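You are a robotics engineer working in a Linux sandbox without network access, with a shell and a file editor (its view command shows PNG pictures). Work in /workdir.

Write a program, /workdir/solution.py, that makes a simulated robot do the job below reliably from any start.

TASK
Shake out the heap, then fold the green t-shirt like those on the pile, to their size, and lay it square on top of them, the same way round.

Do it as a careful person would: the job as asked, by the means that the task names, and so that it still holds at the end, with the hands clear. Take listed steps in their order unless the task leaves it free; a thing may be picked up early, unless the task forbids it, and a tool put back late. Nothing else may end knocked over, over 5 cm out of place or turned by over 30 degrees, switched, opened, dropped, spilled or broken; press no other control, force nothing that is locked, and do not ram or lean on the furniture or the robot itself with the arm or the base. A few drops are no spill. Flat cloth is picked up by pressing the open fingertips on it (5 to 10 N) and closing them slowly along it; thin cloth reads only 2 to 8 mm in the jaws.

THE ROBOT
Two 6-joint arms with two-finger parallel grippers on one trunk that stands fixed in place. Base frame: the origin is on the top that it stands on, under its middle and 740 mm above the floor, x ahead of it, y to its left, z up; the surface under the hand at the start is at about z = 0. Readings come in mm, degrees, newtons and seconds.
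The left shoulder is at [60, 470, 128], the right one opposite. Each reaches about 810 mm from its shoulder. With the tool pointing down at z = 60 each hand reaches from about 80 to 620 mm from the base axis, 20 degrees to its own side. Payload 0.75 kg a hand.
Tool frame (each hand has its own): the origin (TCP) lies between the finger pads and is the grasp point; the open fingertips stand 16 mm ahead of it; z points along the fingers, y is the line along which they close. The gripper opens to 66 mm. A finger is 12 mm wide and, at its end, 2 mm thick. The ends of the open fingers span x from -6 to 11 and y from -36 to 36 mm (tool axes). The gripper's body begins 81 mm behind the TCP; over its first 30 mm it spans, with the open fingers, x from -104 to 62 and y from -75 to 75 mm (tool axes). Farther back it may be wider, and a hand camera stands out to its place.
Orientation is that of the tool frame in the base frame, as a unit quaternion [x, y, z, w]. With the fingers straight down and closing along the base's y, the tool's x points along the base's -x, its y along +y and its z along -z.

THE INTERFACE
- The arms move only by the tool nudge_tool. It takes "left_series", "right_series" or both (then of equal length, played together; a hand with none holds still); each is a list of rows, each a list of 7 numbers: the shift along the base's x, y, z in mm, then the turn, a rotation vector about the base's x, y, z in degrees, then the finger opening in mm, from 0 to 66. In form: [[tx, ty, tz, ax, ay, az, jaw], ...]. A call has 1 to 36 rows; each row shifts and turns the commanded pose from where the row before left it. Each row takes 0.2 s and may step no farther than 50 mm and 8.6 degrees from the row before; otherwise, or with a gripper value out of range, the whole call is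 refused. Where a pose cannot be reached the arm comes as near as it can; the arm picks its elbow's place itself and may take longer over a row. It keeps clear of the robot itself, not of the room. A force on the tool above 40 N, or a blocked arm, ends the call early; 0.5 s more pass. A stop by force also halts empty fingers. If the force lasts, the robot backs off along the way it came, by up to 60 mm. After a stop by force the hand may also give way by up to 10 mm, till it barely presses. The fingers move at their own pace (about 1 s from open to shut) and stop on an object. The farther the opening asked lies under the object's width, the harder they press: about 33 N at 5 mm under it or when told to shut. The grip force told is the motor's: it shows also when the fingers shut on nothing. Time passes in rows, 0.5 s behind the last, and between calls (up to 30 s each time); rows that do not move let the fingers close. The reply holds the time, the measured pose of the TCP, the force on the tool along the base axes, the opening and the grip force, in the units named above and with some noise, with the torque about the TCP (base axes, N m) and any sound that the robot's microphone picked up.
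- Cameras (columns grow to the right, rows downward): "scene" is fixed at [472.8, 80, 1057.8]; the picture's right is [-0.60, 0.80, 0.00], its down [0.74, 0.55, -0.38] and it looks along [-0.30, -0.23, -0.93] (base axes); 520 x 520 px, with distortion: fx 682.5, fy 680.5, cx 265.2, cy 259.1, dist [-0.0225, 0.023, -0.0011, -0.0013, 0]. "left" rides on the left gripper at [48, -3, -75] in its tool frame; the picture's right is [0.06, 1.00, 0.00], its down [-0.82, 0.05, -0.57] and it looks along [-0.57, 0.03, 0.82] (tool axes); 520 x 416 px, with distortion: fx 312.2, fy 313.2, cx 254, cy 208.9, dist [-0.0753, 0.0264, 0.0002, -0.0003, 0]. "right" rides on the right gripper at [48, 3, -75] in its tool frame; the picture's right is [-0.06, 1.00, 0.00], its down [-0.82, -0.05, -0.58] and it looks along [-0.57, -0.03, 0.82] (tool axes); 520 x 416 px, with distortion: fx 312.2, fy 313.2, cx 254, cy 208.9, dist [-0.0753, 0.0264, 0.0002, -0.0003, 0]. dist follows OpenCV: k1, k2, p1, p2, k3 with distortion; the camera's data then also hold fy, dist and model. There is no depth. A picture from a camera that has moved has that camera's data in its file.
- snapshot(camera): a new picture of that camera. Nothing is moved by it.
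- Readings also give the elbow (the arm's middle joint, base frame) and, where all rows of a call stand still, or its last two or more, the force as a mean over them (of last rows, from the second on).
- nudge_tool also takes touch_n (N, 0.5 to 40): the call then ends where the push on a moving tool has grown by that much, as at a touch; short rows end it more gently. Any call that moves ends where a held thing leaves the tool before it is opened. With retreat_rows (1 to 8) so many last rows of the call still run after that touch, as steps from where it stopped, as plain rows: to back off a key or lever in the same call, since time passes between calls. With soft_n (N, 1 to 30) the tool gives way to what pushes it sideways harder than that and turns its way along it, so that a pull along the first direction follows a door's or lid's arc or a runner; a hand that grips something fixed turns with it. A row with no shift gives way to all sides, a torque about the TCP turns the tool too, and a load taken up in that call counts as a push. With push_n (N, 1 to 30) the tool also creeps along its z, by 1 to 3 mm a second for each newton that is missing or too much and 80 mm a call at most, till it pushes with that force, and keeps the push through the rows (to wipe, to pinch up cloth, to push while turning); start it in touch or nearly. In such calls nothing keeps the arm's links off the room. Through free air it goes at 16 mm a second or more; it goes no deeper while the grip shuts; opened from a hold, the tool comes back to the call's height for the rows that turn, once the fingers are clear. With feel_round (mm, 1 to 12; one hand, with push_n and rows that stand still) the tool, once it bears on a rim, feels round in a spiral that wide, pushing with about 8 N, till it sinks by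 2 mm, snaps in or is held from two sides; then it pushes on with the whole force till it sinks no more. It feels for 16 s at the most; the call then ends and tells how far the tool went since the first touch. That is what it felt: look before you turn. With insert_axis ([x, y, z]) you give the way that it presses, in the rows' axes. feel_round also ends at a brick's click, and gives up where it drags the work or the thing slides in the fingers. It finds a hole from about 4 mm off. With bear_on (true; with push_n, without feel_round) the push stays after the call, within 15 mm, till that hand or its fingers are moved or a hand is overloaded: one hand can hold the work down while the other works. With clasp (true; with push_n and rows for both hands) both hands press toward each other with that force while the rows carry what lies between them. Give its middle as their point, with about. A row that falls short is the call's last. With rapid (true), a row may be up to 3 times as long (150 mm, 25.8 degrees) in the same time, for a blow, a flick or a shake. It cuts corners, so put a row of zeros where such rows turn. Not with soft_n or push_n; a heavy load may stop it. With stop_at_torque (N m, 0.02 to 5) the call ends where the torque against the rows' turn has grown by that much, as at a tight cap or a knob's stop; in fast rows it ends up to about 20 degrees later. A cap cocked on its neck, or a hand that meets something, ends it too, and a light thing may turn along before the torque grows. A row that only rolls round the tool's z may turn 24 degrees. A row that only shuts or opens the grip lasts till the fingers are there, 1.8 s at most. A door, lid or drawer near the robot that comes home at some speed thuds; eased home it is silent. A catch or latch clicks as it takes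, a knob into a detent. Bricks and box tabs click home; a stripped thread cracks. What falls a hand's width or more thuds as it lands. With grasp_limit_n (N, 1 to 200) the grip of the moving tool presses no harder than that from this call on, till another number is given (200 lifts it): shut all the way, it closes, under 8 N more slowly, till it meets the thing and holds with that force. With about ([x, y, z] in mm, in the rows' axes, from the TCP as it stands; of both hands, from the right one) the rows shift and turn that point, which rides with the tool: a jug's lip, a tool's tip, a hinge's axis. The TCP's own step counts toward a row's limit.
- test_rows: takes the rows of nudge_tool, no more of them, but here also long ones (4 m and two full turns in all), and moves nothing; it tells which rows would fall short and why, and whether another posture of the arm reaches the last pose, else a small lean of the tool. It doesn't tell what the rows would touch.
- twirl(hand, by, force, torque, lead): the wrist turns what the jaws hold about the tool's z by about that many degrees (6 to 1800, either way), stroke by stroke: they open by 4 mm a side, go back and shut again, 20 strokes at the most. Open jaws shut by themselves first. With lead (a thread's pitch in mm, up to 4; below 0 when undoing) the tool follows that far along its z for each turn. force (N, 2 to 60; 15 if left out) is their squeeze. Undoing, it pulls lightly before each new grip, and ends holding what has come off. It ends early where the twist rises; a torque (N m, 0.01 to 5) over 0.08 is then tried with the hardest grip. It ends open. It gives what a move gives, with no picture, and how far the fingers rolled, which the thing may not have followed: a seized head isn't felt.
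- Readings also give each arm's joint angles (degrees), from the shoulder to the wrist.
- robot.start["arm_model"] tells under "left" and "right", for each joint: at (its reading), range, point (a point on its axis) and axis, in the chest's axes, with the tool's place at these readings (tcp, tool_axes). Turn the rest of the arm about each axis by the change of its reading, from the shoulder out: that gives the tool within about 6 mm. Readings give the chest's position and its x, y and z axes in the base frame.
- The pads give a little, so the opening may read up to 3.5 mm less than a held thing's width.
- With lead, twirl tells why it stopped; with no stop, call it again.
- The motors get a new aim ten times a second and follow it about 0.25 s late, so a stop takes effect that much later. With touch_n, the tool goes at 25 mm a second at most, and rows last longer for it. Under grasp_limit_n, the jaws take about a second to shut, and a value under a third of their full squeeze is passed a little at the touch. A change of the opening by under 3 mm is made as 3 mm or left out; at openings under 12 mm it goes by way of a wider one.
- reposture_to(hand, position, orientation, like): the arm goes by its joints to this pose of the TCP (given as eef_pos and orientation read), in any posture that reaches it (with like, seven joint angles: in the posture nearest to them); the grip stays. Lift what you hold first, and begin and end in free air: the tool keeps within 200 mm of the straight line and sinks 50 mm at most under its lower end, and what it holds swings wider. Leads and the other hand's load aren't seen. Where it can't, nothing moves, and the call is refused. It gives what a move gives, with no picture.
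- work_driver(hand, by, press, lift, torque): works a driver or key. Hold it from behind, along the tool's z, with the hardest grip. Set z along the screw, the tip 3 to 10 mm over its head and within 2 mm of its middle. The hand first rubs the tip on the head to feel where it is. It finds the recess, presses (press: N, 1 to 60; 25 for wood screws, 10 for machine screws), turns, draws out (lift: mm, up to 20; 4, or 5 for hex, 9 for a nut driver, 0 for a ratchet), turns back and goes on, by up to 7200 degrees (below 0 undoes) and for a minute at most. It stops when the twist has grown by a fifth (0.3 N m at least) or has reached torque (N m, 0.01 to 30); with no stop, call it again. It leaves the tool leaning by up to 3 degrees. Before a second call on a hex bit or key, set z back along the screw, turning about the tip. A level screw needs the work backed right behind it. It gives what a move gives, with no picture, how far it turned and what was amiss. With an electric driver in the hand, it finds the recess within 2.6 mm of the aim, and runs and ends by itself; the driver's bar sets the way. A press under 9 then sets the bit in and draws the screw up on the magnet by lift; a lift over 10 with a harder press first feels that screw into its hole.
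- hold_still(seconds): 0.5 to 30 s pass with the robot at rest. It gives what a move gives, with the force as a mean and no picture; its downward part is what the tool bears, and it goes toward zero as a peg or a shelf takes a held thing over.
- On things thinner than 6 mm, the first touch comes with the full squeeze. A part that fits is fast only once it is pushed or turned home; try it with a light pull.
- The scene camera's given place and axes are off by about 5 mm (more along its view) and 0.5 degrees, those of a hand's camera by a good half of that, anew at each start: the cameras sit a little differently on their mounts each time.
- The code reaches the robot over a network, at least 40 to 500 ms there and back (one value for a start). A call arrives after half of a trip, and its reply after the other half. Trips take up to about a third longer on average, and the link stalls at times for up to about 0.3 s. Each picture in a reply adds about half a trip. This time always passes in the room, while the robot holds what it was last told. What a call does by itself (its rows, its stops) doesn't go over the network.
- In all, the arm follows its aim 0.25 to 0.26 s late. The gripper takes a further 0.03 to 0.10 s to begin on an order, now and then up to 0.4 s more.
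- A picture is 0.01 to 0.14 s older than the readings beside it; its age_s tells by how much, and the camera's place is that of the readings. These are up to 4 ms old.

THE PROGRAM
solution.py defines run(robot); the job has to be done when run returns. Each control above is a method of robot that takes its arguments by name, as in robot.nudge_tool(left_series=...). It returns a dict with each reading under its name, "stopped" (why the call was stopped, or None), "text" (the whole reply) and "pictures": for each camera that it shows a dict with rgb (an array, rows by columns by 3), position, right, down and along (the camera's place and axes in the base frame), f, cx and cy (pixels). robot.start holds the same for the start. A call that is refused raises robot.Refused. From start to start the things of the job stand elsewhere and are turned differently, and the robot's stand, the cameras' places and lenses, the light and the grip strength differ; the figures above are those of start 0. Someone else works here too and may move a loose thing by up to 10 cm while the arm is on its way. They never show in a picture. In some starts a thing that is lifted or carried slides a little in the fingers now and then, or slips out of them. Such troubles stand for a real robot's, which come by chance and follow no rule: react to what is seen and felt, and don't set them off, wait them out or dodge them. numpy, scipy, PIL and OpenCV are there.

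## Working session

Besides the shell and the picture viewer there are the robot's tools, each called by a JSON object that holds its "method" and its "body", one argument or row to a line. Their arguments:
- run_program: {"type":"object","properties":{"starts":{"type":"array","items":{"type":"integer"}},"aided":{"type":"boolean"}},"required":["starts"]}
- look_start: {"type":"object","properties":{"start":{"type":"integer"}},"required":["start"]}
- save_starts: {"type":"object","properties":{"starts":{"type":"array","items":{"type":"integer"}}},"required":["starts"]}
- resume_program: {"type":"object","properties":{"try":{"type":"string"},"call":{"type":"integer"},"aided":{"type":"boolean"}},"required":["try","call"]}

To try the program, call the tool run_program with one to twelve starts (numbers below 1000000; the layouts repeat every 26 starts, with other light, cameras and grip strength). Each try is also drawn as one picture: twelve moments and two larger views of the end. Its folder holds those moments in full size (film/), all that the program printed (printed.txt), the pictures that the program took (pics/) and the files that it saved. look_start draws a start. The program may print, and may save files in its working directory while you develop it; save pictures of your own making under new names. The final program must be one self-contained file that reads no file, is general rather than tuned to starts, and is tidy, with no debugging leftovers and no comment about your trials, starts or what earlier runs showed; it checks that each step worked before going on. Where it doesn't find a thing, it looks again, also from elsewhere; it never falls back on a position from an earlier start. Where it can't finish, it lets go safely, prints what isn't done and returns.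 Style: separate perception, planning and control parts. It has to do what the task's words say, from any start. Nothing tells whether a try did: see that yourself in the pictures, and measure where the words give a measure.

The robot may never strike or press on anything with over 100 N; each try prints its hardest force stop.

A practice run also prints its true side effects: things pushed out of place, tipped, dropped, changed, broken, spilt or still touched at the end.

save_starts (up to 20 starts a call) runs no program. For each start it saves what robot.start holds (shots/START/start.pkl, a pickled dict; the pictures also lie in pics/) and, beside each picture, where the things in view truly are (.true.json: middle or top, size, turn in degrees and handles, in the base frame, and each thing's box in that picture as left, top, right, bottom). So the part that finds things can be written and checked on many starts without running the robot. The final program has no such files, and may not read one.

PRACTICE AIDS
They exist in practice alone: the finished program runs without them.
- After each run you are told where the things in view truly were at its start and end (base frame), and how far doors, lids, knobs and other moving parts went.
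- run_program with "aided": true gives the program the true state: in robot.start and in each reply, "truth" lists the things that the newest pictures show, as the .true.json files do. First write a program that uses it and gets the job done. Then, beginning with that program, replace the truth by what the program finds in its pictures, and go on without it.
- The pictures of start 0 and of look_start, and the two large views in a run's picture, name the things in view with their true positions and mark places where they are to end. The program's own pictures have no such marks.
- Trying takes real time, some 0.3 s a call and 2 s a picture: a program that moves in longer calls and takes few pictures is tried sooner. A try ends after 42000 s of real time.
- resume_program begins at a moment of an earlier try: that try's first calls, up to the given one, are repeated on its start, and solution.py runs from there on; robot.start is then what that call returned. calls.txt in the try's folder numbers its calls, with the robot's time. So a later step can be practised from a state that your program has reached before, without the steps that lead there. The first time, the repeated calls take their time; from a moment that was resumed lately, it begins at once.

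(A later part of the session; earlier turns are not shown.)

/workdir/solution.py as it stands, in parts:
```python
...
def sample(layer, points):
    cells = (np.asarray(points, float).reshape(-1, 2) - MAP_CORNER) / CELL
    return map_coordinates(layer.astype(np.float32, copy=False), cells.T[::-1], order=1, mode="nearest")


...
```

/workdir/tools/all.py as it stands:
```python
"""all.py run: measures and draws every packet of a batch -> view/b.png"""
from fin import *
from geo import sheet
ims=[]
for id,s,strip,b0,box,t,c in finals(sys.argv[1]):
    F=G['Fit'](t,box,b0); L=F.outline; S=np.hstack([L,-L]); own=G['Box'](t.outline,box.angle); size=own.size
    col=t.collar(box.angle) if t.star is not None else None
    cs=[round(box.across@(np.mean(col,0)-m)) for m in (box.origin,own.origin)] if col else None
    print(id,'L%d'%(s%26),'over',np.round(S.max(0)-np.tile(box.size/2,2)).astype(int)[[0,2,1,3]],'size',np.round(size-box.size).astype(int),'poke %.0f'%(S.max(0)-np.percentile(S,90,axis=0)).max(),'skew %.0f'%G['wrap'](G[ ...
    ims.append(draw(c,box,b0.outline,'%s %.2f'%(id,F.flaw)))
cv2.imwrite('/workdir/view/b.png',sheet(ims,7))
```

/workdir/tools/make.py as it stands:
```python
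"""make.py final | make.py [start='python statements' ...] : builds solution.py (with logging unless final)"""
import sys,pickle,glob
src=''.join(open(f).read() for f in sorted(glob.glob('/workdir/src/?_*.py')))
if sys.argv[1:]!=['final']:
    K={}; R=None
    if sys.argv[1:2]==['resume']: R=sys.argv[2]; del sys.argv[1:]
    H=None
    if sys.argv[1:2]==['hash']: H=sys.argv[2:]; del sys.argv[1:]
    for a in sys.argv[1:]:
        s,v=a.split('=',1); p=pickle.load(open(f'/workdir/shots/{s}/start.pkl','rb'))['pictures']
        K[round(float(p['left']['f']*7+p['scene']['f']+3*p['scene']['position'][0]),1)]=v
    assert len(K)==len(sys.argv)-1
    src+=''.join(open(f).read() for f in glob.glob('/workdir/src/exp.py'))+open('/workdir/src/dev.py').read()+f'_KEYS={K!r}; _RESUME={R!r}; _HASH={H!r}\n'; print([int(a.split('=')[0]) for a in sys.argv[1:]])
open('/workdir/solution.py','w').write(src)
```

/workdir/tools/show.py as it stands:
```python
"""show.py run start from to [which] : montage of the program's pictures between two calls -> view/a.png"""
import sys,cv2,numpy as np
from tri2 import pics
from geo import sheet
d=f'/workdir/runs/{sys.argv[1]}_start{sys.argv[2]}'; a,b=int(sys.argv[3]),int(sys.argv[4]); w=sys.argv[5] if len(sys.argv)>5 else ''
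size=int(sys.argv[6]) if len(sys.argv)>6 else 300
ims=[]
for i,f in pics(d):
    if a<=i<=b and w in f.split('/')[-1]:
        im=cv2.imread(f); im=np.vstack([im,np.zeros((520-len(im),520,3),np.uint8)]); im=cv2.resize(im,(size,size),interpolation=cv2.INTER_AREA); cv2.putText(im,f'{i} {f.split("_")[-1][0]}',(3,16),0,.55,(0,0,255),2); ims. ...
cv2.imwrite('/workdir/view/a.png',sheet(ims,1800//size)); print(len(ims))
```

View /workdir/view/a.png

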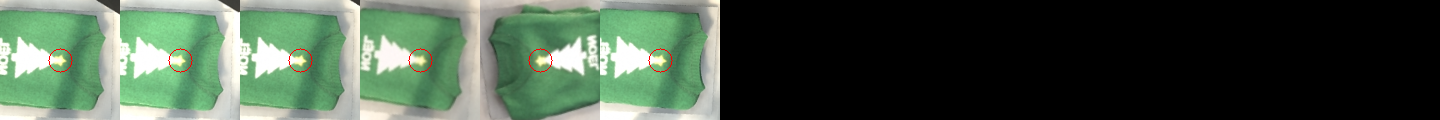

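```bash
cd /workdir/tools; python3 make.py final; cd ..; awk 'length>120' solution.py | head; python3 -m pyflakes solution.py 2>&1 | head -5; python3 -c "import solution" && echo imports; rm -rf __pycache__; cp -r src exp/src_044; cp solution.py exp/final_044.py; python3 -c "
import random; random.seed(); s=random.sample(range(600000,1000000),12); print(s,[x%26 for x in s])"
```

```text
python3.13: No module named pyflakes
imports
[849596, 981506, 889465, 799323, 780597, 693522, 861263, 613851, 688388, 867036, 927702, 952996] [20, 6, 5, 5, 25, 24, 13, 17, 12, 14, 22, 18]
```

{"method": "run_program", "body": {
  "starts": [849596,981506,889465]
}}

```text
start 849596: the program ran to its end; ended at 263 s after 141 calls; force stops 0; side effects: none; picture: runs/044_start849596/film.png
truly, at the start (base frame, mm): green t-shirt middle [199.0, -159.0, 32.0], its own corners (two of the hem, then the upper outer ends) [[278.0, -156.0, 1.0], [206.0, -163.0, 1.0], [152.0, -60.0, 1.0], [252.0, -237.0, 1.0]], the middle of its top edge [116.0, -135.0, 5.0], 21% lying open; folded green t-shirt middle [341.0, 348.0, 39.0], turned 108.0 degrees; pile board middle [337.0, 342.0, 4.0], turned 107.0 degrees
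truly, at the end (base frame, mm): green t-shirt middle [352.0, 358.0, 67.0], its own corners (two of the hem, then the upper outer ends) [[304.0, 289.0, 51.0], [290.0, 426.0, 73.0], [317.0, 331.0, 63.0], [292.0, 367.0, 74.0]], the middle of its top edge [242.0, 331.0, 51.0], 28% lying open; folded green t-shirt middle [330.0, 344.0, 18.0], turned 104.0 degrees; pile board middle [335.0, 351.0, 4.0], turned 105.0 degrees

start 981506: the program ran to its end; ended at 281 s after 151 calls; force stops 0; side effects: none; picture: runs/044_start981506/film.png
truly, at the start (base frame, mm): green t-shirt middle [230.0, -170.0, 32.0], its own corners (two of the hem, then the upper outer ends) [[309.0, -176.0, 1.0], [237.0, -175.0, 1.0], [195.0, -66.0, 1.0], [274.0, -254.0, 1.0]], the middle of its top edge [150.0, -136.0, 5.0], 21% lying open; folded green t-shirt middle [288.0, 268.0, 39.0], turned 112.0 degrees; folded green t-shirt middle [280.0, 257.0, 18.0], turned 109.0 degrees; pile board middle [285.0, 261.0, 4.0], turned 110.0 degrees
truly, at the end (base frame, mm): green t-shirt middle [305.0, 280.0, 66.0], its own corners (two of the hem, then the upper outer ends) [[242.0, 196.0, 54.0], [213.0, 291.0, 56.0], [277.0, 262.0, 60.0], [235.0, 300.0, 81.0]], the middle of its top edge [203.0, 233.0, 51.0], 27% lying open; folded green t-shirt middle [291.0, 267.0, 39.0], turned 115.0 degrees; folded green t-shirt middle [281.0, 258.0, 18.0], turned 110.0 degrees; pile board middle [285.0, 263.0, 4.0], turned 110.0 degrees

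start 889465: the program ran to its end; ended at 200 s after 106 calls; force stops 0; side effects: none; picture: runs/044_start889465/film.png
truly, at the start (base frame, mm): green t-shirt middle [268.0, -141.0, 32.0], its own corners (two of the hem, then the upper outer ends) [[340.0, -175.0, 1.0], [272.0, -148.0, 1.0], [271.0, -31.0, 1.0], [279.0, -235.0, 1.0]], the middle of its top edge [205.0, -82.0, 5.0], 20% lying open; folded green t-shirt middle [319.0, 275.0, 39.0], turned 80.0 degrees; folded green t-shirt middle [309.0, 278.0, 18.0], turned 77.0 degrees; pile board middle [313.0, 271.0, 4.0], turned 78.0 degrees
truly, at the end (base frame, mm): green t-shirt middle [332.0, 270.0, 66.0], its own corners (two of the hem, then the upper outer ends) [[247.0, 201.0, 54.0], [276.0, 350.0, 54.0], [285.0, 247.0, 58.0], [277.0, 325.0, 74.0]], the middle of its top edge [217.0, 285.0, 51.0], 27% lying open; folded green t-shirt middle [309.0, 278.0, 18.0], turned 77.0 degrees; pile board middle [313.0, 271.0, 4.0], turned 78.0 degrees
```

```bash
cd /workdir/tools; export OMP_NUM_THREADS=1; python3 all.py 044; cat > ends.py <<'E'
"""ends.py run: the two large end views of each try -> view/c.png"""
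import sys,glob,cv2,numpy as np
ims=[]
for f in sorted(glob.glob(f'/workdir/runs/{sys.argv[1]}_start*/film.png')):
    im=cv2.imread(f); print(f,im.shape); ims.append(im)
E
python3 ends.py 044
```

```text
849596/1 L20 over [ 4  3 13  5] size [ 7 18] poke 13 skew 0 fill 0.87 pleat 0.02 star [0. 0.] collar [4, 0] flaw 0.83 box [222. 183.]
889465/1 L5 over [ 1  4 13  3] size [ 5 16] poke 11 skew 2 fill 0.87 pleat 0.01 star [-2. -2.] collar [10, 6] flaw 0.71 box [221. 182.]
981506/1 L6 over [-4 11  0 20] size [ 6 19] poke 10 skew -4 fill 0.86 pleat 0.08 star [-17.   2.] collar None flaw 0.79 box [218. 181.]
/workdir/runs/044_start849596/film.png (1000, 1280, 3)
/workdir/runs/044_start889465/film.png (1000, 1280, 3)
/workdir/runs/044_start981506/film.png (1000, 1280, 3)
```

View /workdir/view/b.png

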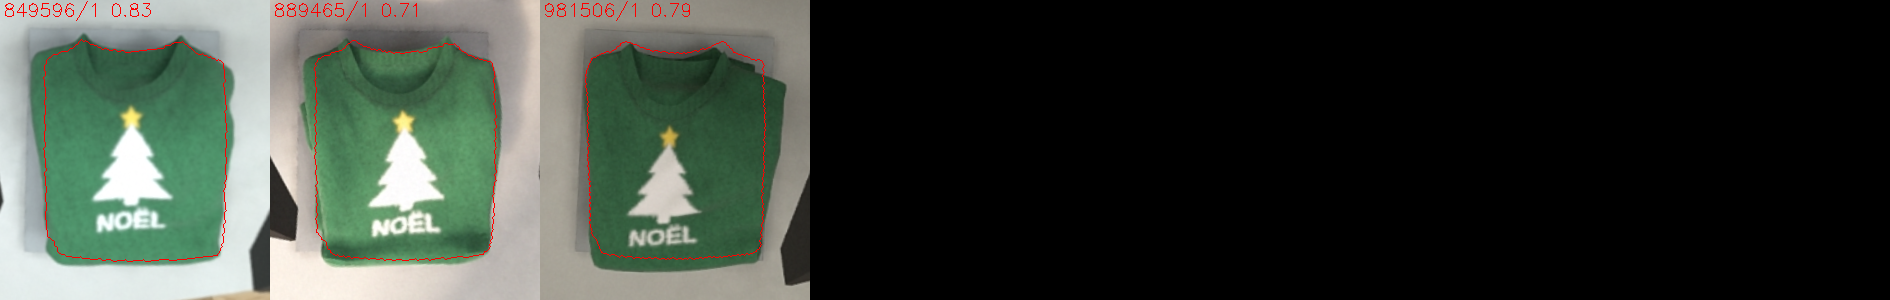

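View /workdir/runs/044_start981506/film.png

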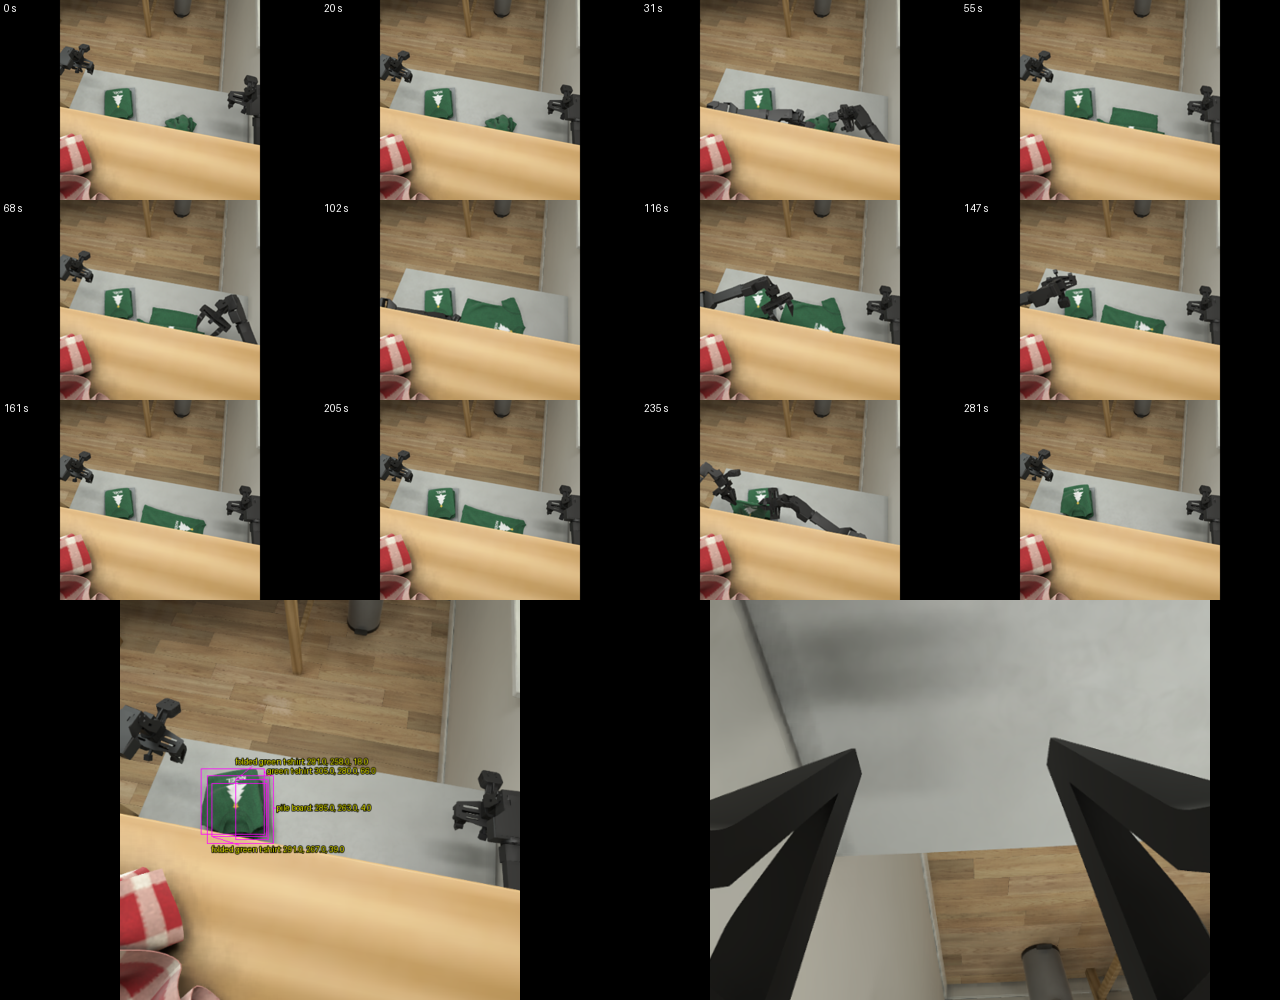

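{"method": "run_program", "body": {
  "starts": [799323,780597,693522,861263]
}}

```text
start 799323: the program ran to its end; ended at 1168 s after 542 calls; force stops 8, the hardest at 83 N; side effects: none; picture: runs/045_start799323/film.png
truly, at the start (base frame, mm): green t-shirt middle [268.0, -141.0, 32.0], its own corners (two of the hem, then the upper outer ends) [[340.0, -175.0, 1.0], [272.0, -148.0, 1.0], [271.0, -31.0, 1.0], [279.0, -235.0, 1.0]], the middle of its top edge [205.0, -82.0, 5.0], 20% lying open; folded green t-shirt middle [319.0, 275.0, 39.0], turned 80.0 degrees; folded green t-shirt middle [309.0, 278.0, 18.0], turned 77.0 degrees; pile board middle [313.0, 271.0, 4.0], turned 78.0 degrees
truly, at the end (base frame, mm): green t-shirt middle [402.0, 278.0, 51.0], its own corners (two of the hem, then the upper outer ends) [[280.0, 212.0, 12.0], [349.0, 366.0, 53.0], [376.0, 287.0, 66.0], [351.0, 327.0, 66.0]], the middle of its top edge [304.0, 314.0, 51.0], 27% lying open; folded green t-shirt middle [327.0, 301.0, 39.0], turned 72.0 degrees; folded green t-shirt middle [332.0, 309.0, 18.0], turned 72.0 degrees; pile board middle [313.0, 271.0, 4.0], turned 78.0 degrees
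Starting over: the shirt does not lie neatly on the pile
Not done: the shirt could not be taken off the pile to be folded again

start 780597: the program ran to its end; ended at 251 s after 125 calls; force stops 0; side effects: none; picture: runs/045_start780597/film.png
truly, at the start (base frame, mm): green t-shirt middle [190.0, -146.0, 32.0], its own corners (two of the hem, then the upper outer ends) [[266.0, -122.0, 1.0], [198.0, -147.0, 1.0], [119.0, -62.0, 1.0], [262.0, -207.0, 1.0]], the middle of its top edge [103.0, -144.0, 5.0], 21% lying open; folded green t-shirt middle [372.0, 315.0, 39.0], turned 95.0 degrees; folded green t-shirt middle [360.0, 308.0, 18.0], turned 92.0 degrees; pile board middle [367.0, 310.0, 4.0], turned 94.0 degrees
truly, at the end (base frame, mm): green t-shirt middle [388.0, 304.0, 67.0], its own corners (two of the hem, then the upper outer ends) [[309.0, 249.0, 57.0], [325.0, 372.0, 59.0], [343.0, 270.0, 59.0], [335.0, 333.0, 75.0]], the middle of its top edge [280.0, 299.0, 51.0], 26% lying open; folded green t-shirt middle [380.0, 302.0, 39.0], turned 96.0 degrees; folded green t-shirt middle [367.0, 296.0, 18.0], turned 92.0 degrees; pile board middle [370.0, 299.0, 4.0], turned 91.0 degrees

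start 693522: the program ran to its end; ended at 799 s after 394 calls; force stops 0; side effects: none; picture: runs/045_start693522/film.png
truly, at the start (base frame, mm): green t-shirt middle [128.0, -160.0, 32.0], its own corners (two of the hem, then the upper outer ends) [[206.0, -174.0, 1.0], [133.0, -165.0, 1.0], [102.0, -53.0, 1.0], [164.0, -247.0, 1.0]], the middle of its top edge [51.0, -119.0, 5.0], 21% lying open; folded green t-shirt middle [363.0, 242.0, 39.0], turned 82.0 degrees; folded green t-shirt middle [353.0, 241.0, 18.0], turned 80.0 degrees; pile board middle [357.0, 238.0, 4.0], turned 81.0 degrees
truly, at the end (base frame, mm): green t-shirt middle [377.0, 241.0, 65.0], its own corners (two of the hem, then the upper outer ends) [[293.0, 214.0, 58.0], [300.0, 314.0, 54.0], [317.0, 229.0, 53.0], [325.0, 282.0, 69.0]], the middle of its top edge [264.0, 246.0, 51.0], 28% lying open; folded green t-shirt middle [364.0, 240.0, 39.0], turned 83.0 degrees; folded green t-shirt middle [353.0, 240.0, 18.0], turned 80.0 degrees; pile board middle [357.0, 238.0, 4.0], turned 81.0 degrees
Starting over: the shirt does not lie neatly on the pile
Starting over: the shirt does not lie neatly on the pile

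start 861263: the program ran to its end; ended at 243 s after 137 calls; force stops 0; side effects: none; picture: runs/045_start861263/film.png
truly, at the start (base frame, mm): green t-shirt middle [239.0, -58.0, 32.0], its own corners (two of the hem, then the upper outer ends) [[317.0, -67.0, 1.0], [245.0, -63.0, 1.0], [206.0, 47.0, 1.0], [280.0, -143.0, 1.0]], the middle of its top edge [160.0, -22.0, 5.0], 21% lying open; folded green t-shirt middle [306.0, 324.0, 39.0], turned 108.0 degrees; folded green t-shirt middle [297.0, 311.0, 18.0], turned 106.0 degrees; pile board middle [302.0, 318.0, 4.0], turned 107.0 degrees
truly, at the end (base frame, mm): green t-shirt middle [329.0, 337.0, 69.0], its own corners (two of the hem, then the upper outer ends) [[247.0, 264.0, 58.0], [238.0, 352.0, 56.0], [297.0, 316.0, 69.0], [291.0, 355.0, 90.0]], the middle of its top edge [230.0, 306.0, 51.0], 25% lying open; folded green t-shirt middle [308.0, 332.0, 39.0], turned 107.0 degrees; folded green t-shirt middle [299.0, 319.0, 18.0], turned 104.0 degrees; pile board middle [304.0, 326.0, 4.0], turned 106.0 degrees
```

```bash
cd /workdir/tools; export OMP_NUM_THREADS=1; python3 - <<'E'
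L=[l.split() for l in open('/workdir/runs/045_start799323/calls.txt')]
o=[];p=0
for l in L:
    t=float(l[1]); o.append('%s:%s%.1f'%(l[0],'S' if l[3]=='snapshot' else '' if l[3]=='nudge_tool' else l[3],t-p)+(' '.join(l[4:]))); p=t
print(' '.join(o[95:330]))
E
python3 show.py 045 799323 90 215 '' 225; ls ../runs/045_start799323/film; cat ../runs/045_start799323/pics/021*.json | head -40
```

```text
96:1.0 97:1.0 98:1.0 99:1.4 100:1.2 101:1.2 102:1.1 103:1.7 104:1.8 105:4.7 106:S0.4 107:6.0 108:S0.4 109:6.0 110:S0.4 111:7.7 112:1.2 113:1.6 114:1.3 115:2.8 116:1.4 117:1.8 118:1.2 119:2.9 120:1.4 121:1.8 122:1.0 123:1.2 124:3.2 125:1.5 126:1.9 127:1.0 128:1.2 129:5.8 130:1.4 131:1.4 132:4.3 133:S0.3 134:4.5 135:S0.3 136:8.3 137:S0.4 138:5.9 139:S0.3 140:5.7 141:S0.3 142:5.4 143:S0.3 144:2.5 145:S0.3 146:6.8 147:1.3 148:1.6 149:1.2 150:1.2 151:1.3 152:1.2 153:5.8 154:1.6 155:2.6 156:1.0 157:1.2 158:1.2 159:1.3 160:1.2 161:1.6 162:2.5 163:2.2 164:1.0 165:1.2 166:1.2 167:1.1 168:1.3 169:1.4 170:1.6 171:2.2 172:1.0 173:1.2 174:1.3 175:1.1 176:1.3 177:1.6 178:2.2 179:1.5 180:4.2 181:S0.3 182:4.4 183:S0.3 184:8.3 185:S0.3 186:5.9 187:S0.3 188:5.6 189:1.6 190:S0.3 191:1.6 192:1.2 193:1.7 194:S0.2 195:4.4 196:S0.4 197:8.3 198:S0.3 199:5.8 200:S0.3 201:5.0 202:1.4 203:S0.3 204:1.9 205:1.3 206:2.0 207:S0.3 208:4.6 209:S0.3 210:8.3 211:S0.3 212:6.0 213:S0.2 214:5.5 215:1.2 216:S0.4 217:1.8 218:1.2 219:4.1 220:S0.3 221:4.5 222:S0.3 223:8.2 224:S0.4 225:5.8 226:S0.3 227:4.5 228:1.2 229:S0.4 230:1.6 231:1.2 232:4.0 233:S0.3 234:4.5 235:S0.3 236:8.2 237:S0.4 238:5.7 239:S0.3 240:5.7 241:1.4 242:S0.3 243:2.0 244:1.4 245:2.1 246:S0.3 247:4.5 248:S0.4 249:8.2 250:S0.3 251:5.8 252:S0.3 253:3.9 254:1.5 255:S0.3 256:2.0 257:1.2 258:1.2 259:1.3 260:1.6 261:2.3 262:1.8 263:1.2 264:1.2 265:1.2 266:1.7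 267:2.5 268:1.7 269:1.2 270:1.2 271:1.2 272:1.2 273:1.6 274:2.3 275:1.8 276:1.3 277:1.2 278:1.2 279:1.2 280:1.7 281:2.2 282:1.6 283:4.1 284:S0.3 285:4.5 286:S0.3 287:8.3 288:S0.2 289:6.1 290:S0.3 291:3.7 292:1.4 293:S0.3 294:2.3 295:1.2 296:1.2 297:1.2 298:1.6 299:2.4 300:1.8 301:1.3 302:1.1 303:1.3 304:1.2 305:1.7 306:2.4 307:1.9 308:1.2 309:1.2 310:1.2 311:1.3 312:1.7 313:2.3 314:1.8 315:1.2 316:1.2 317:2.5 318:2.2 319:1.5 320:4.0 321:S0.4 322:4.5 323:S0.3 324:8.2 325:S0.3 326:5.9 327:S0.2 328:5.4 329:1.2 330:S0.4
24
00_0s.png
01_35s.png
02_104s.png
03_159s.png
04_250s.png
05_438s.png
06_505s.png
07_642s.png
08_749s.png
09_875s.png
10_1083s.png
11_1168s.pngcat: '../runs/045_start799323/pics/021*.json': No such file or directory
```

View /workdir/view/a.png

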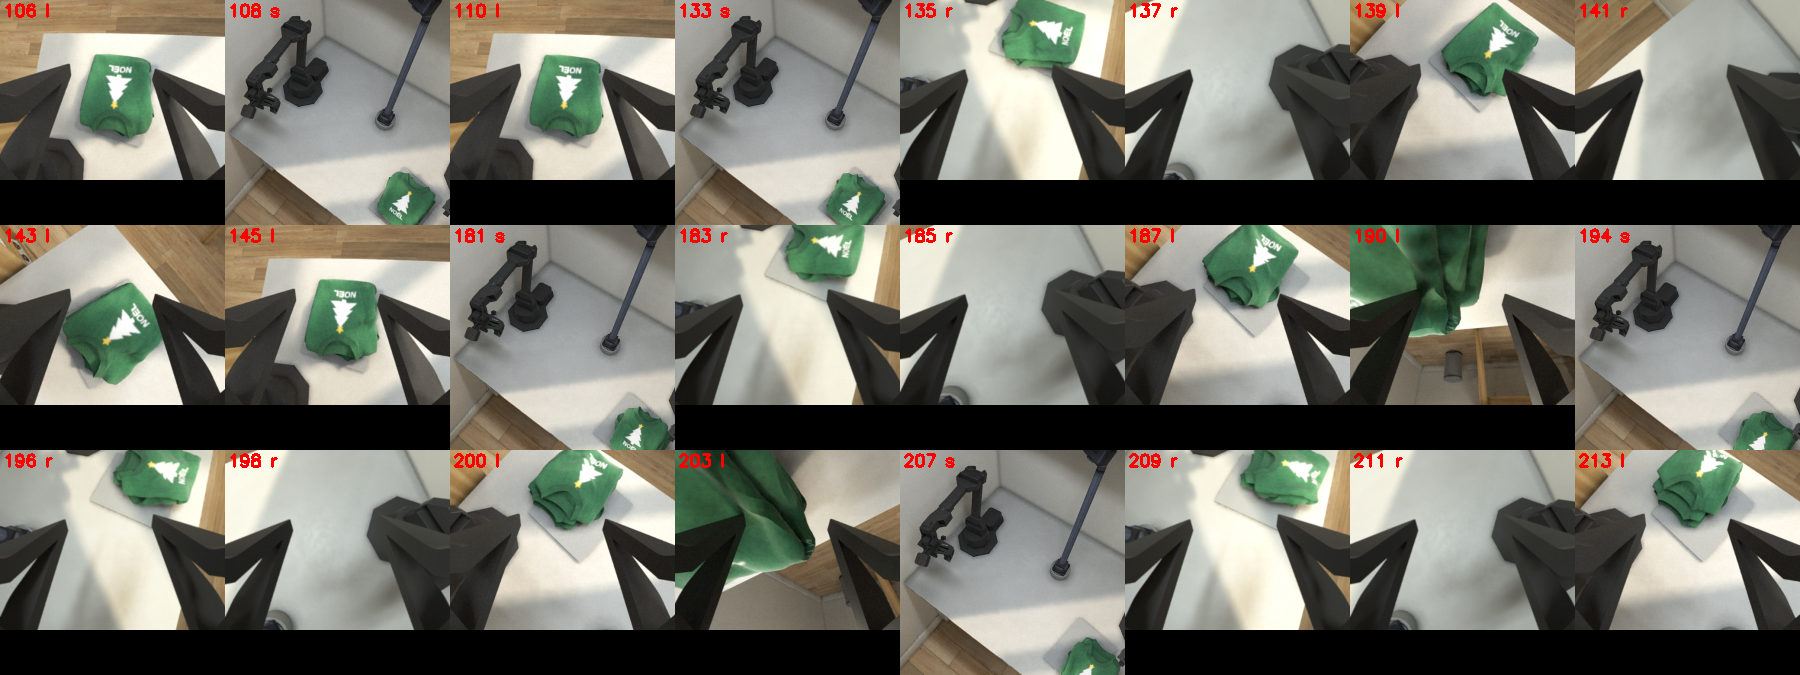

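View /workdir/runs/045_start799323/film.png

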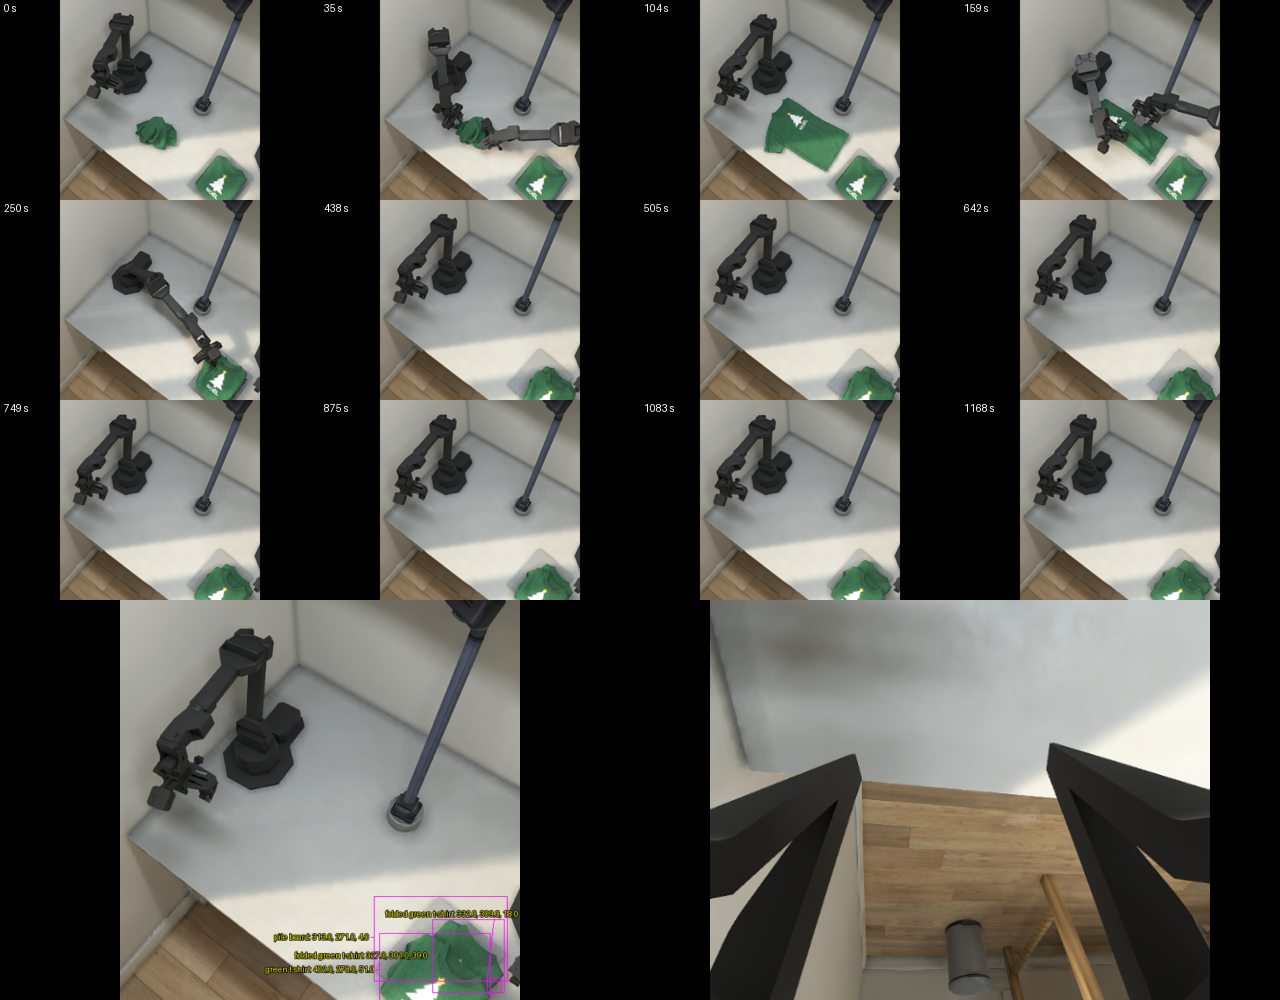

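```bash
cd /workdir/tools; export OMP_NUM_THREADS=1; python3 all.py 045; python3 - <<'E'
import cv2,numpy as np
a=cv2.imread('/workdir/runs/043_start586244/film/10_279s.png'); b=cv2.imread('/workdir/runs/045_start799323/film/04_250s.png')
cv2.imwrite('/workdir/view/a.png',np.hstack([a,b]))
E
sed -n '1,40p' ../src/c_plan.py; sed -n '/^class Planner/,$p' ../src/c_plan.py; cat rec.py
```

```text
693522/1 L24 over [13  3 11 18] size [15 27] poke 12 skew 2 fill 0.84 pleat 0.02 star [ 5. -9.] collar [-2, -3] flaw 1.09 box [220. 181.]
693522/2 L24 over [-2  5 12 18] size [ 5 28] poke 11 skew 2 fill 0.84 pleat -0.00 star [-2.  9.] collar [9, 14] flaw 1.11 box [220. 182.]
693522/3 L24 over [ 1  5  6 17] size [ 4 23] poke 12 skew -2 fill 0.86 pleat 0.07 star [-2.  3.] collar [7, 14] flaw 0.92 box [220. 182.]
780597/1 L25 over [-5  5  8  4] size [-1 11] poke 12 skew 1 fill 0.88 pleat 0.02 star [ 2. -5.] collar [0, 2] flaw 0.78 box [222. 181.]
799323/1 L5 over [ 4  5 31 -9] size [ 5 22] poke 13 skew 4 fill 0.85 pleat 0.01 star [-2. 10.] collar [23, 7] flaw 1.24 box [220. 181.]
861263/1 L13 over [-8 14  1  2] size [5 3] poke 9 skew -2 fill 0.88 pleat 0.05 star [-7.  1.] collar [1, 2] flaw 0.55 box [214. 175.]

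# ----------------------------------------------------------------------------- planning: the arms
# A pose is six numbers: the place of the fingertips, then yaw (the heading of the ridge that the
# fingers pinch up), roll (about that ridge) and tilt (about the line along which they close).

TIP = 16.0  # the fingertips, ahead of the TCP
UPPER_ARM, UPPER_ARM_BEND, FOREARM, HAND_LENGTH, FULL_REACH = 305.9, 11.25, 300.0, 216.0, 795.0
# Balls that enclose a hand: their places in tool axes, from the fingertips, and their radii.
HAND_BALLS = np.array([[0, 22, -21, 12], [0, -22, -21, 12], [0, 28, -61, 20], [0, -28, -61, 20],
                       [0, 55, -113, 24], [0, -55, -113, 24], [0, 0, -130, 46], [0, 0, -176, 42],
                       [0, 0, -216, 46], [-60, 0, -131, 26], [-92, 0, -136, 32], [44, 0, -104, 20]], float)
BALL_RADII = np.r_[HAND_BALLS[:, 3], 48, 45, 42, 40, 40, 40]  # with those along the forearm
ARM_FOOT = (118, 84), (58, 165)  # cylinders under a shoulder: radius and height
ROOM_BACK, ROOM_FRONT, ROOM_SIDE = -190, 555, 548  # the space over the table that the arms keep to
PILE_MARGIN, HAND_GAP = 16, 14
APPROACH, HOVER = 130, 45  # heights on the way down to a pinch
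ATTITUDES = np.stack(np.meshgrid(np.arange(0, 360, 15.0), np.arange(-60, 61, 12.0), np.arange(-66, 67, 11.0),
                                 indexing="ij"), -1)
STEP_PRICES = 1.2, 0.3, 0.8  # of a step in yaw, roll and tilt
FORBIDDEN = 1e4


def euler(order, *angles):
    return Rotation.from_euler(order, np.stack(angles, -1), degrees=True).as_matrix()


def axes_of(poses):
    yaw, roll, tilt = np.reshape(poses, (-1, 6))[:, 3:].T
    return euler("ZXY", yaw, roll, 180 - tilt)


def poses_of(tips, axes):
    yaw, roll, pitch = Rotation.from_matrix(axes).as_euler("ZXY", degrees=True).T
    return np.c_[tips, yaw, roll, wrap(180 - pitch)]


def shifted(poses, shift):
    return poses + np.r_[shift, np.zeros(6 - len(shift))]


class Planner:
    """Finds poses and ways that the arms can take without touching each other or the room."""

    def __init__(self, start):
        self.arms = {h: Arm(np.add(start["arm_model"][h]["point"][1], start["chest position"])) for h in HANDS}
        self.pile, self.room_side = None, ROOM_SIDE
        self.mounts = {}
        for hand in HANDS:
            axes = Rotation.from_quat(start[hand + "_orientation"]).as_matrix()
            camera = Camera(start["pictures"][hand], True)
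            self.mounts[hand] = (camera.position - start[hand + "_eef_pos"]) @ axes - (0, 0, TIP), camera.axes @ axes

    def slack(self, hand, poses):
        """How much room each pose leaves, and the balls that enclose the arm there."""
        _, balls, slack = self.arms[hand].solve(poses)
        plan, low = balls[..., :2], balls[..., 2] - BALL_RADII
        front = ROOM_FRONT

        def beyond(beside, top):
            return np.hypot(np.maximum(beside, 0), np.maximum(balls[..., 2] - top, 0))

        limits = [self.room_side - abs(plan[..., 1]), plan[..., 0] - ROOM_BACK, norm(plan) - np.where(low < 70, 56, 42)]
        limits += [beyond(norm(plan - self.arms[hand].shoulder[:2]) - radius, top) for radius, top in ARM_FOOT]
        if self.pile is not None:
            outside = np.maximum(abs(self.pile.local(plan)) - self.pile.size / 2 - PILE_MARGIN, 0)
            limits.append(beyond(norm(outside), PILE_TOP))
            front = max(front, self.pile.corners()[:, 0].max() + 130)
        limits.append(front - plan[..., 0])
        return np.min([slack, low[:, 4:].min(1), (np.min(limits, axis=0) - BALL_RADII).min(1)], axis=0), balls

    def for_pushing(self):
        """A planner that lets a hand touch the pile, and lean out to the side as far as the arms' feet reach."""
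        other = copy.copy(self)
        other.pile, other.room_side = None, self.arms["left"].shoulder[1] + ARM_FOOT[0][0]
        return other

    def rest(self, hand):
        return np.array([330, 440 * SIDE[hand], 220, -6 * SIDE[hand], 0, 0], float)

    def carry(self, holds):
        """The cost of some holds and each hand's poses for them."""
        if any(norm(hold.track - self.arms[hand].shoulder).max() > FULL_REACH for hand, hold in holds.items()):
            return np.inf, {}
        options = {hand: Options(self, hand, hold) for hand, hold in holds.items()}

        pinches, costs = zip(*(option.pinches() for option in options.values()))
        crowding = np.zeros(len(pinches[0]))
        if len(holds) == 2:
            one, other = (option.balls[2, choice] for option, choice in zip(options.values(), pinches))
            crowding = 2 * tightness(gaps(one[:, None], other) - HAND_GAP)

        @cache
        def alone(hand, pinch):
            return options[hand].choose(pinch)

        def total(ways):
            return sum(way.cost for way in ways.values())

        def give_way(ways, first, second):
            ways = dict(ways)
            for hand, other in ((first, second), (second, first), (first, second)):
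                ways[hand] = options[hand].choose(ways[hand].pinch, ways[other])
            return ways

        pairings = []
        promising = np.argsort(sum(np.ix_(*costs)) + crowding, axis=None)[:100]
        for index in zip(*np.unravel_index(promising, crowding.shape)):
            ways = {hand: alone(hand, choice[i]) for hand, choice, i in zip(holds, pinches, index)}
            pairings.append((total(ways) + crowding[index], ways))
        pairings.sort(key=lambda pairing: pairing[0])
        found = [pairings[0][1]]
        crowded = len(holds) == 2 and gaps(*(way.balls for way in found[0].values())).min() < 30
        if crowded and total(found[0]) < FORBIDDEN:
            found = []
            for (least, ways), order in itertools.product(pairings[:4], (HANDS, HANDS[::-1])):
                if all(total(other) > least + 10 for other in found):
                    found.append(give_way(ways, *order))
        best = min(found, key=total)
        return total(best), {hand: way.poses for hand, way in best.items()}

    def cheapest(self, alternatives, lowest=FORBIDDEN):
        """The hands' poses for the cheapest of some alternative holds, and these holds."""
        best = None
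        for holds in alternatives:
            if sum(hold.price for hold in holds.values()) < lowest:
                cost, ways = self.carry(holds)
                if cost < lowest:
                    lowest, best = cost, (ways, holds)
        if best is None:
            raise Setback("the shirt lies out of reach")
        return best

    def swings(self, hand, start, goal):
        """Some free ways, by the joints, from one pose to another: their detour, poses and balls."""
        arm, share = self.arms[hand], np.linspace(0, 1, 31)[:, None]
        first, last = arm.solve([start, goal])[0]
        floor = np.minimum(np.minimum(start[2] + 250 * share, goal[2] + 250 * (1 - share)) - 6, APPROACH - 6).T
        need = min(0, *self.slack(hand, [start, goal])[0]) - 2
        found = []
        for scales in (np.linspace(0, 1, 60), np.linspace(0.5, 2.5, 600)):
            detours = np.random.default_rng(0).normal(0, np.outer(scales, (12, 10, 14, 14, 18, 14)))
            poses = arm.poses(first + (last - first) * share + np.sin(np.pi * share) * detours[:, None])
            slack, balls = self.slack(hand, poses)
            poses, slack, balls = (a.reshape(len(scales), len(share), *a.shape[1:]) for a in (poses, slack, balls))
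            free = (slack.min(1) > need) & (poses[..., 2] > floor).all(1)
            found += [(norm(detours[i]), poses[i], balls[i]) for i in np.flatnonzero(free)]
            if found:
                break
        found.sort(key=lambda way: way[0])
        return found[:3] + found[3::max(1, len(found) // 7)]

    def route(self, starts, goals):
        """Poses that bring the empty hands to their goals together, or None."""
        ways = [self.swings(h, starts[h], goals[h]) if h in goals else [(0, None, self.slack(h, starts[h])[1])]
                for h in HANDS]
        best, lowest = None, FORBIDDEN
        for left, right in itertools.product(*ways):
            gap = gaps(left[2], right[2])
            cost = 0.05 * (left[0] + right[0]) + tightness(gap.min() - min(10, gap[0] - 2, gap[-1] - 2))
            if cost < lowest:
                best, lowest = {h: way[1] for h, way in zip(HANDS, (left, right)) if h in goals}, cost
        return best

    def routes(self, starts, goals):
        """Routes that bring the hands to their goals: together if they can, else one after the other."""
        if not goals:
            return []
        if together := self.route(starts, goals):
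            return [together]
        for first, second in itertools.permutations(goals, 2):
            between = starts | {first: goals[first]}
            in_turn = [self.route(starts, {first: goals[first]}), self.route(between, {second: goals[second]})]
            if all(in_turn):
                return in_turn
        raise Setback("there is no free way for the hands")

    def hover(self, hand, point):
        """The cost and the pose from which the hand's camera sees this point from close above, past the fingertips."""
        attitudes = ATTITUDES.reshape(-1, 3)
        axes = axes_of(np.c_[0 * attitudes, attitudes])
        poses = np.c_[point + (0, 0, 20) - 35 * axes[:, :, 2], attitudes]
        sight = poses[:, :3] + axes @ self.mounts[hand][0] - point
        slant = norm(sight[:, :2]) / np.maximum(sight[:, 2], 1)
        spin = self.arms[hand].solve(poses)[0][:, 5]
        cost = (tightness(self.slack(hand, poses)[0]) + norm(poses[:, 4:]) / 10 + abs(spin) / 60
                + 5 * slant + FORBIDDEN * (slant > 0.9))
        return cost.min(), poses[np.argmin(cost)]

    def viewpoint(self, hand, points):
        """The cost and the pose from which the hand's camera sees most of these points from above."""
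        place, camera_axes = self.mounts[hand]
        attitudes = ATTITUDES.reshape(-1, 3)
        axes = axes_of(np.c_[0 * attitudes, attitudes])
        middle = points.mean(0)
        homeward = Frame(middle[:2], heading(self.arms[hand].shoulder - middle))
        found = []
        for height, aside in itertools.product((280, 340, 400), ((0, 0), (80, 0), (-80, 0), (0, 80), (0, -80))):
            eye = at(homeward.world(aside), middle[2] + height)
            poses = np.c_[eye - axes @ place, attitudes]
            local = (points - eye) @ axes @ camera_axes.T
            u, v = np.moveaxis(local[..., :2] / np.maximum(local[..., 2:], 1), -1, 0)
            lost = behind_fingers(1.15 * u, v + 0.05) | (abs(u) > 0.74) | (abs(v) > 0.6)
            cost = tightness(self.slack(hand, poses)[0]) + 80 * lost.mean(1) + norm(aside) / 20 + height / 200
            found.append((cost.min(), poses[np.argmin(cost)]))
        return min(found, key=lambda view: view[0])

"""rec.py runs: what the recognisers say of all saved looks"""
import sys,glob,re,cv2,numpy as np,collections,types
G={}; exec(open('/workdir/src/a_base.py').read()+open('/workdir/src/b_see.py').read(),G)
def load(f):
    m=cv2.imread(f[:-4]+'m.png',0); v=G['TopView'].__new__(G['TopView']); v.rgb=cv2.imread(f)[...,::-1].copy(); v.green=m>=100; v.seen=m%100>0; v.height=4
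    v.table_light=np.percentile(v.rgb.mean(-1)[v.seen&~v.green],60); return G['Cloth'](v,G['regions'](v.green,9000)[0])
if __name__=='__main__':
    C=collections.defaultdict(list)
    for run in sys.argv[1:]:
        for d in glob.glob(f'/workdir/runs/{run}_start*'):
            last='start'
            for l in open(d+'/log.txt'):
                if l.startswith('STEP') and l.split()[1] not in('fold_second_side','stack','push_pile'): last=l.split()[1]
                m=re.match(r'LOOK #(\d+) c',l); f=m and f'{d}/look_{int(m[1]):03d}.png'
                if m and last!='fold_first_side' and glob.glob(f[:-4]+'m.png'):
                    c=load(f); s=c.sleeve_tips(); C[last,'ends' if s and c.ends() else 'sleeves' if s else '-','tee' if c.tee() else '-','print' if G['area'](c.print)>600 else '-'].append(f"{run[1:]}/{d.split('start')[1]}/{m[1]}")
    for k in sorted(C): print(k,len(C[k]),*C[k][:7])
```

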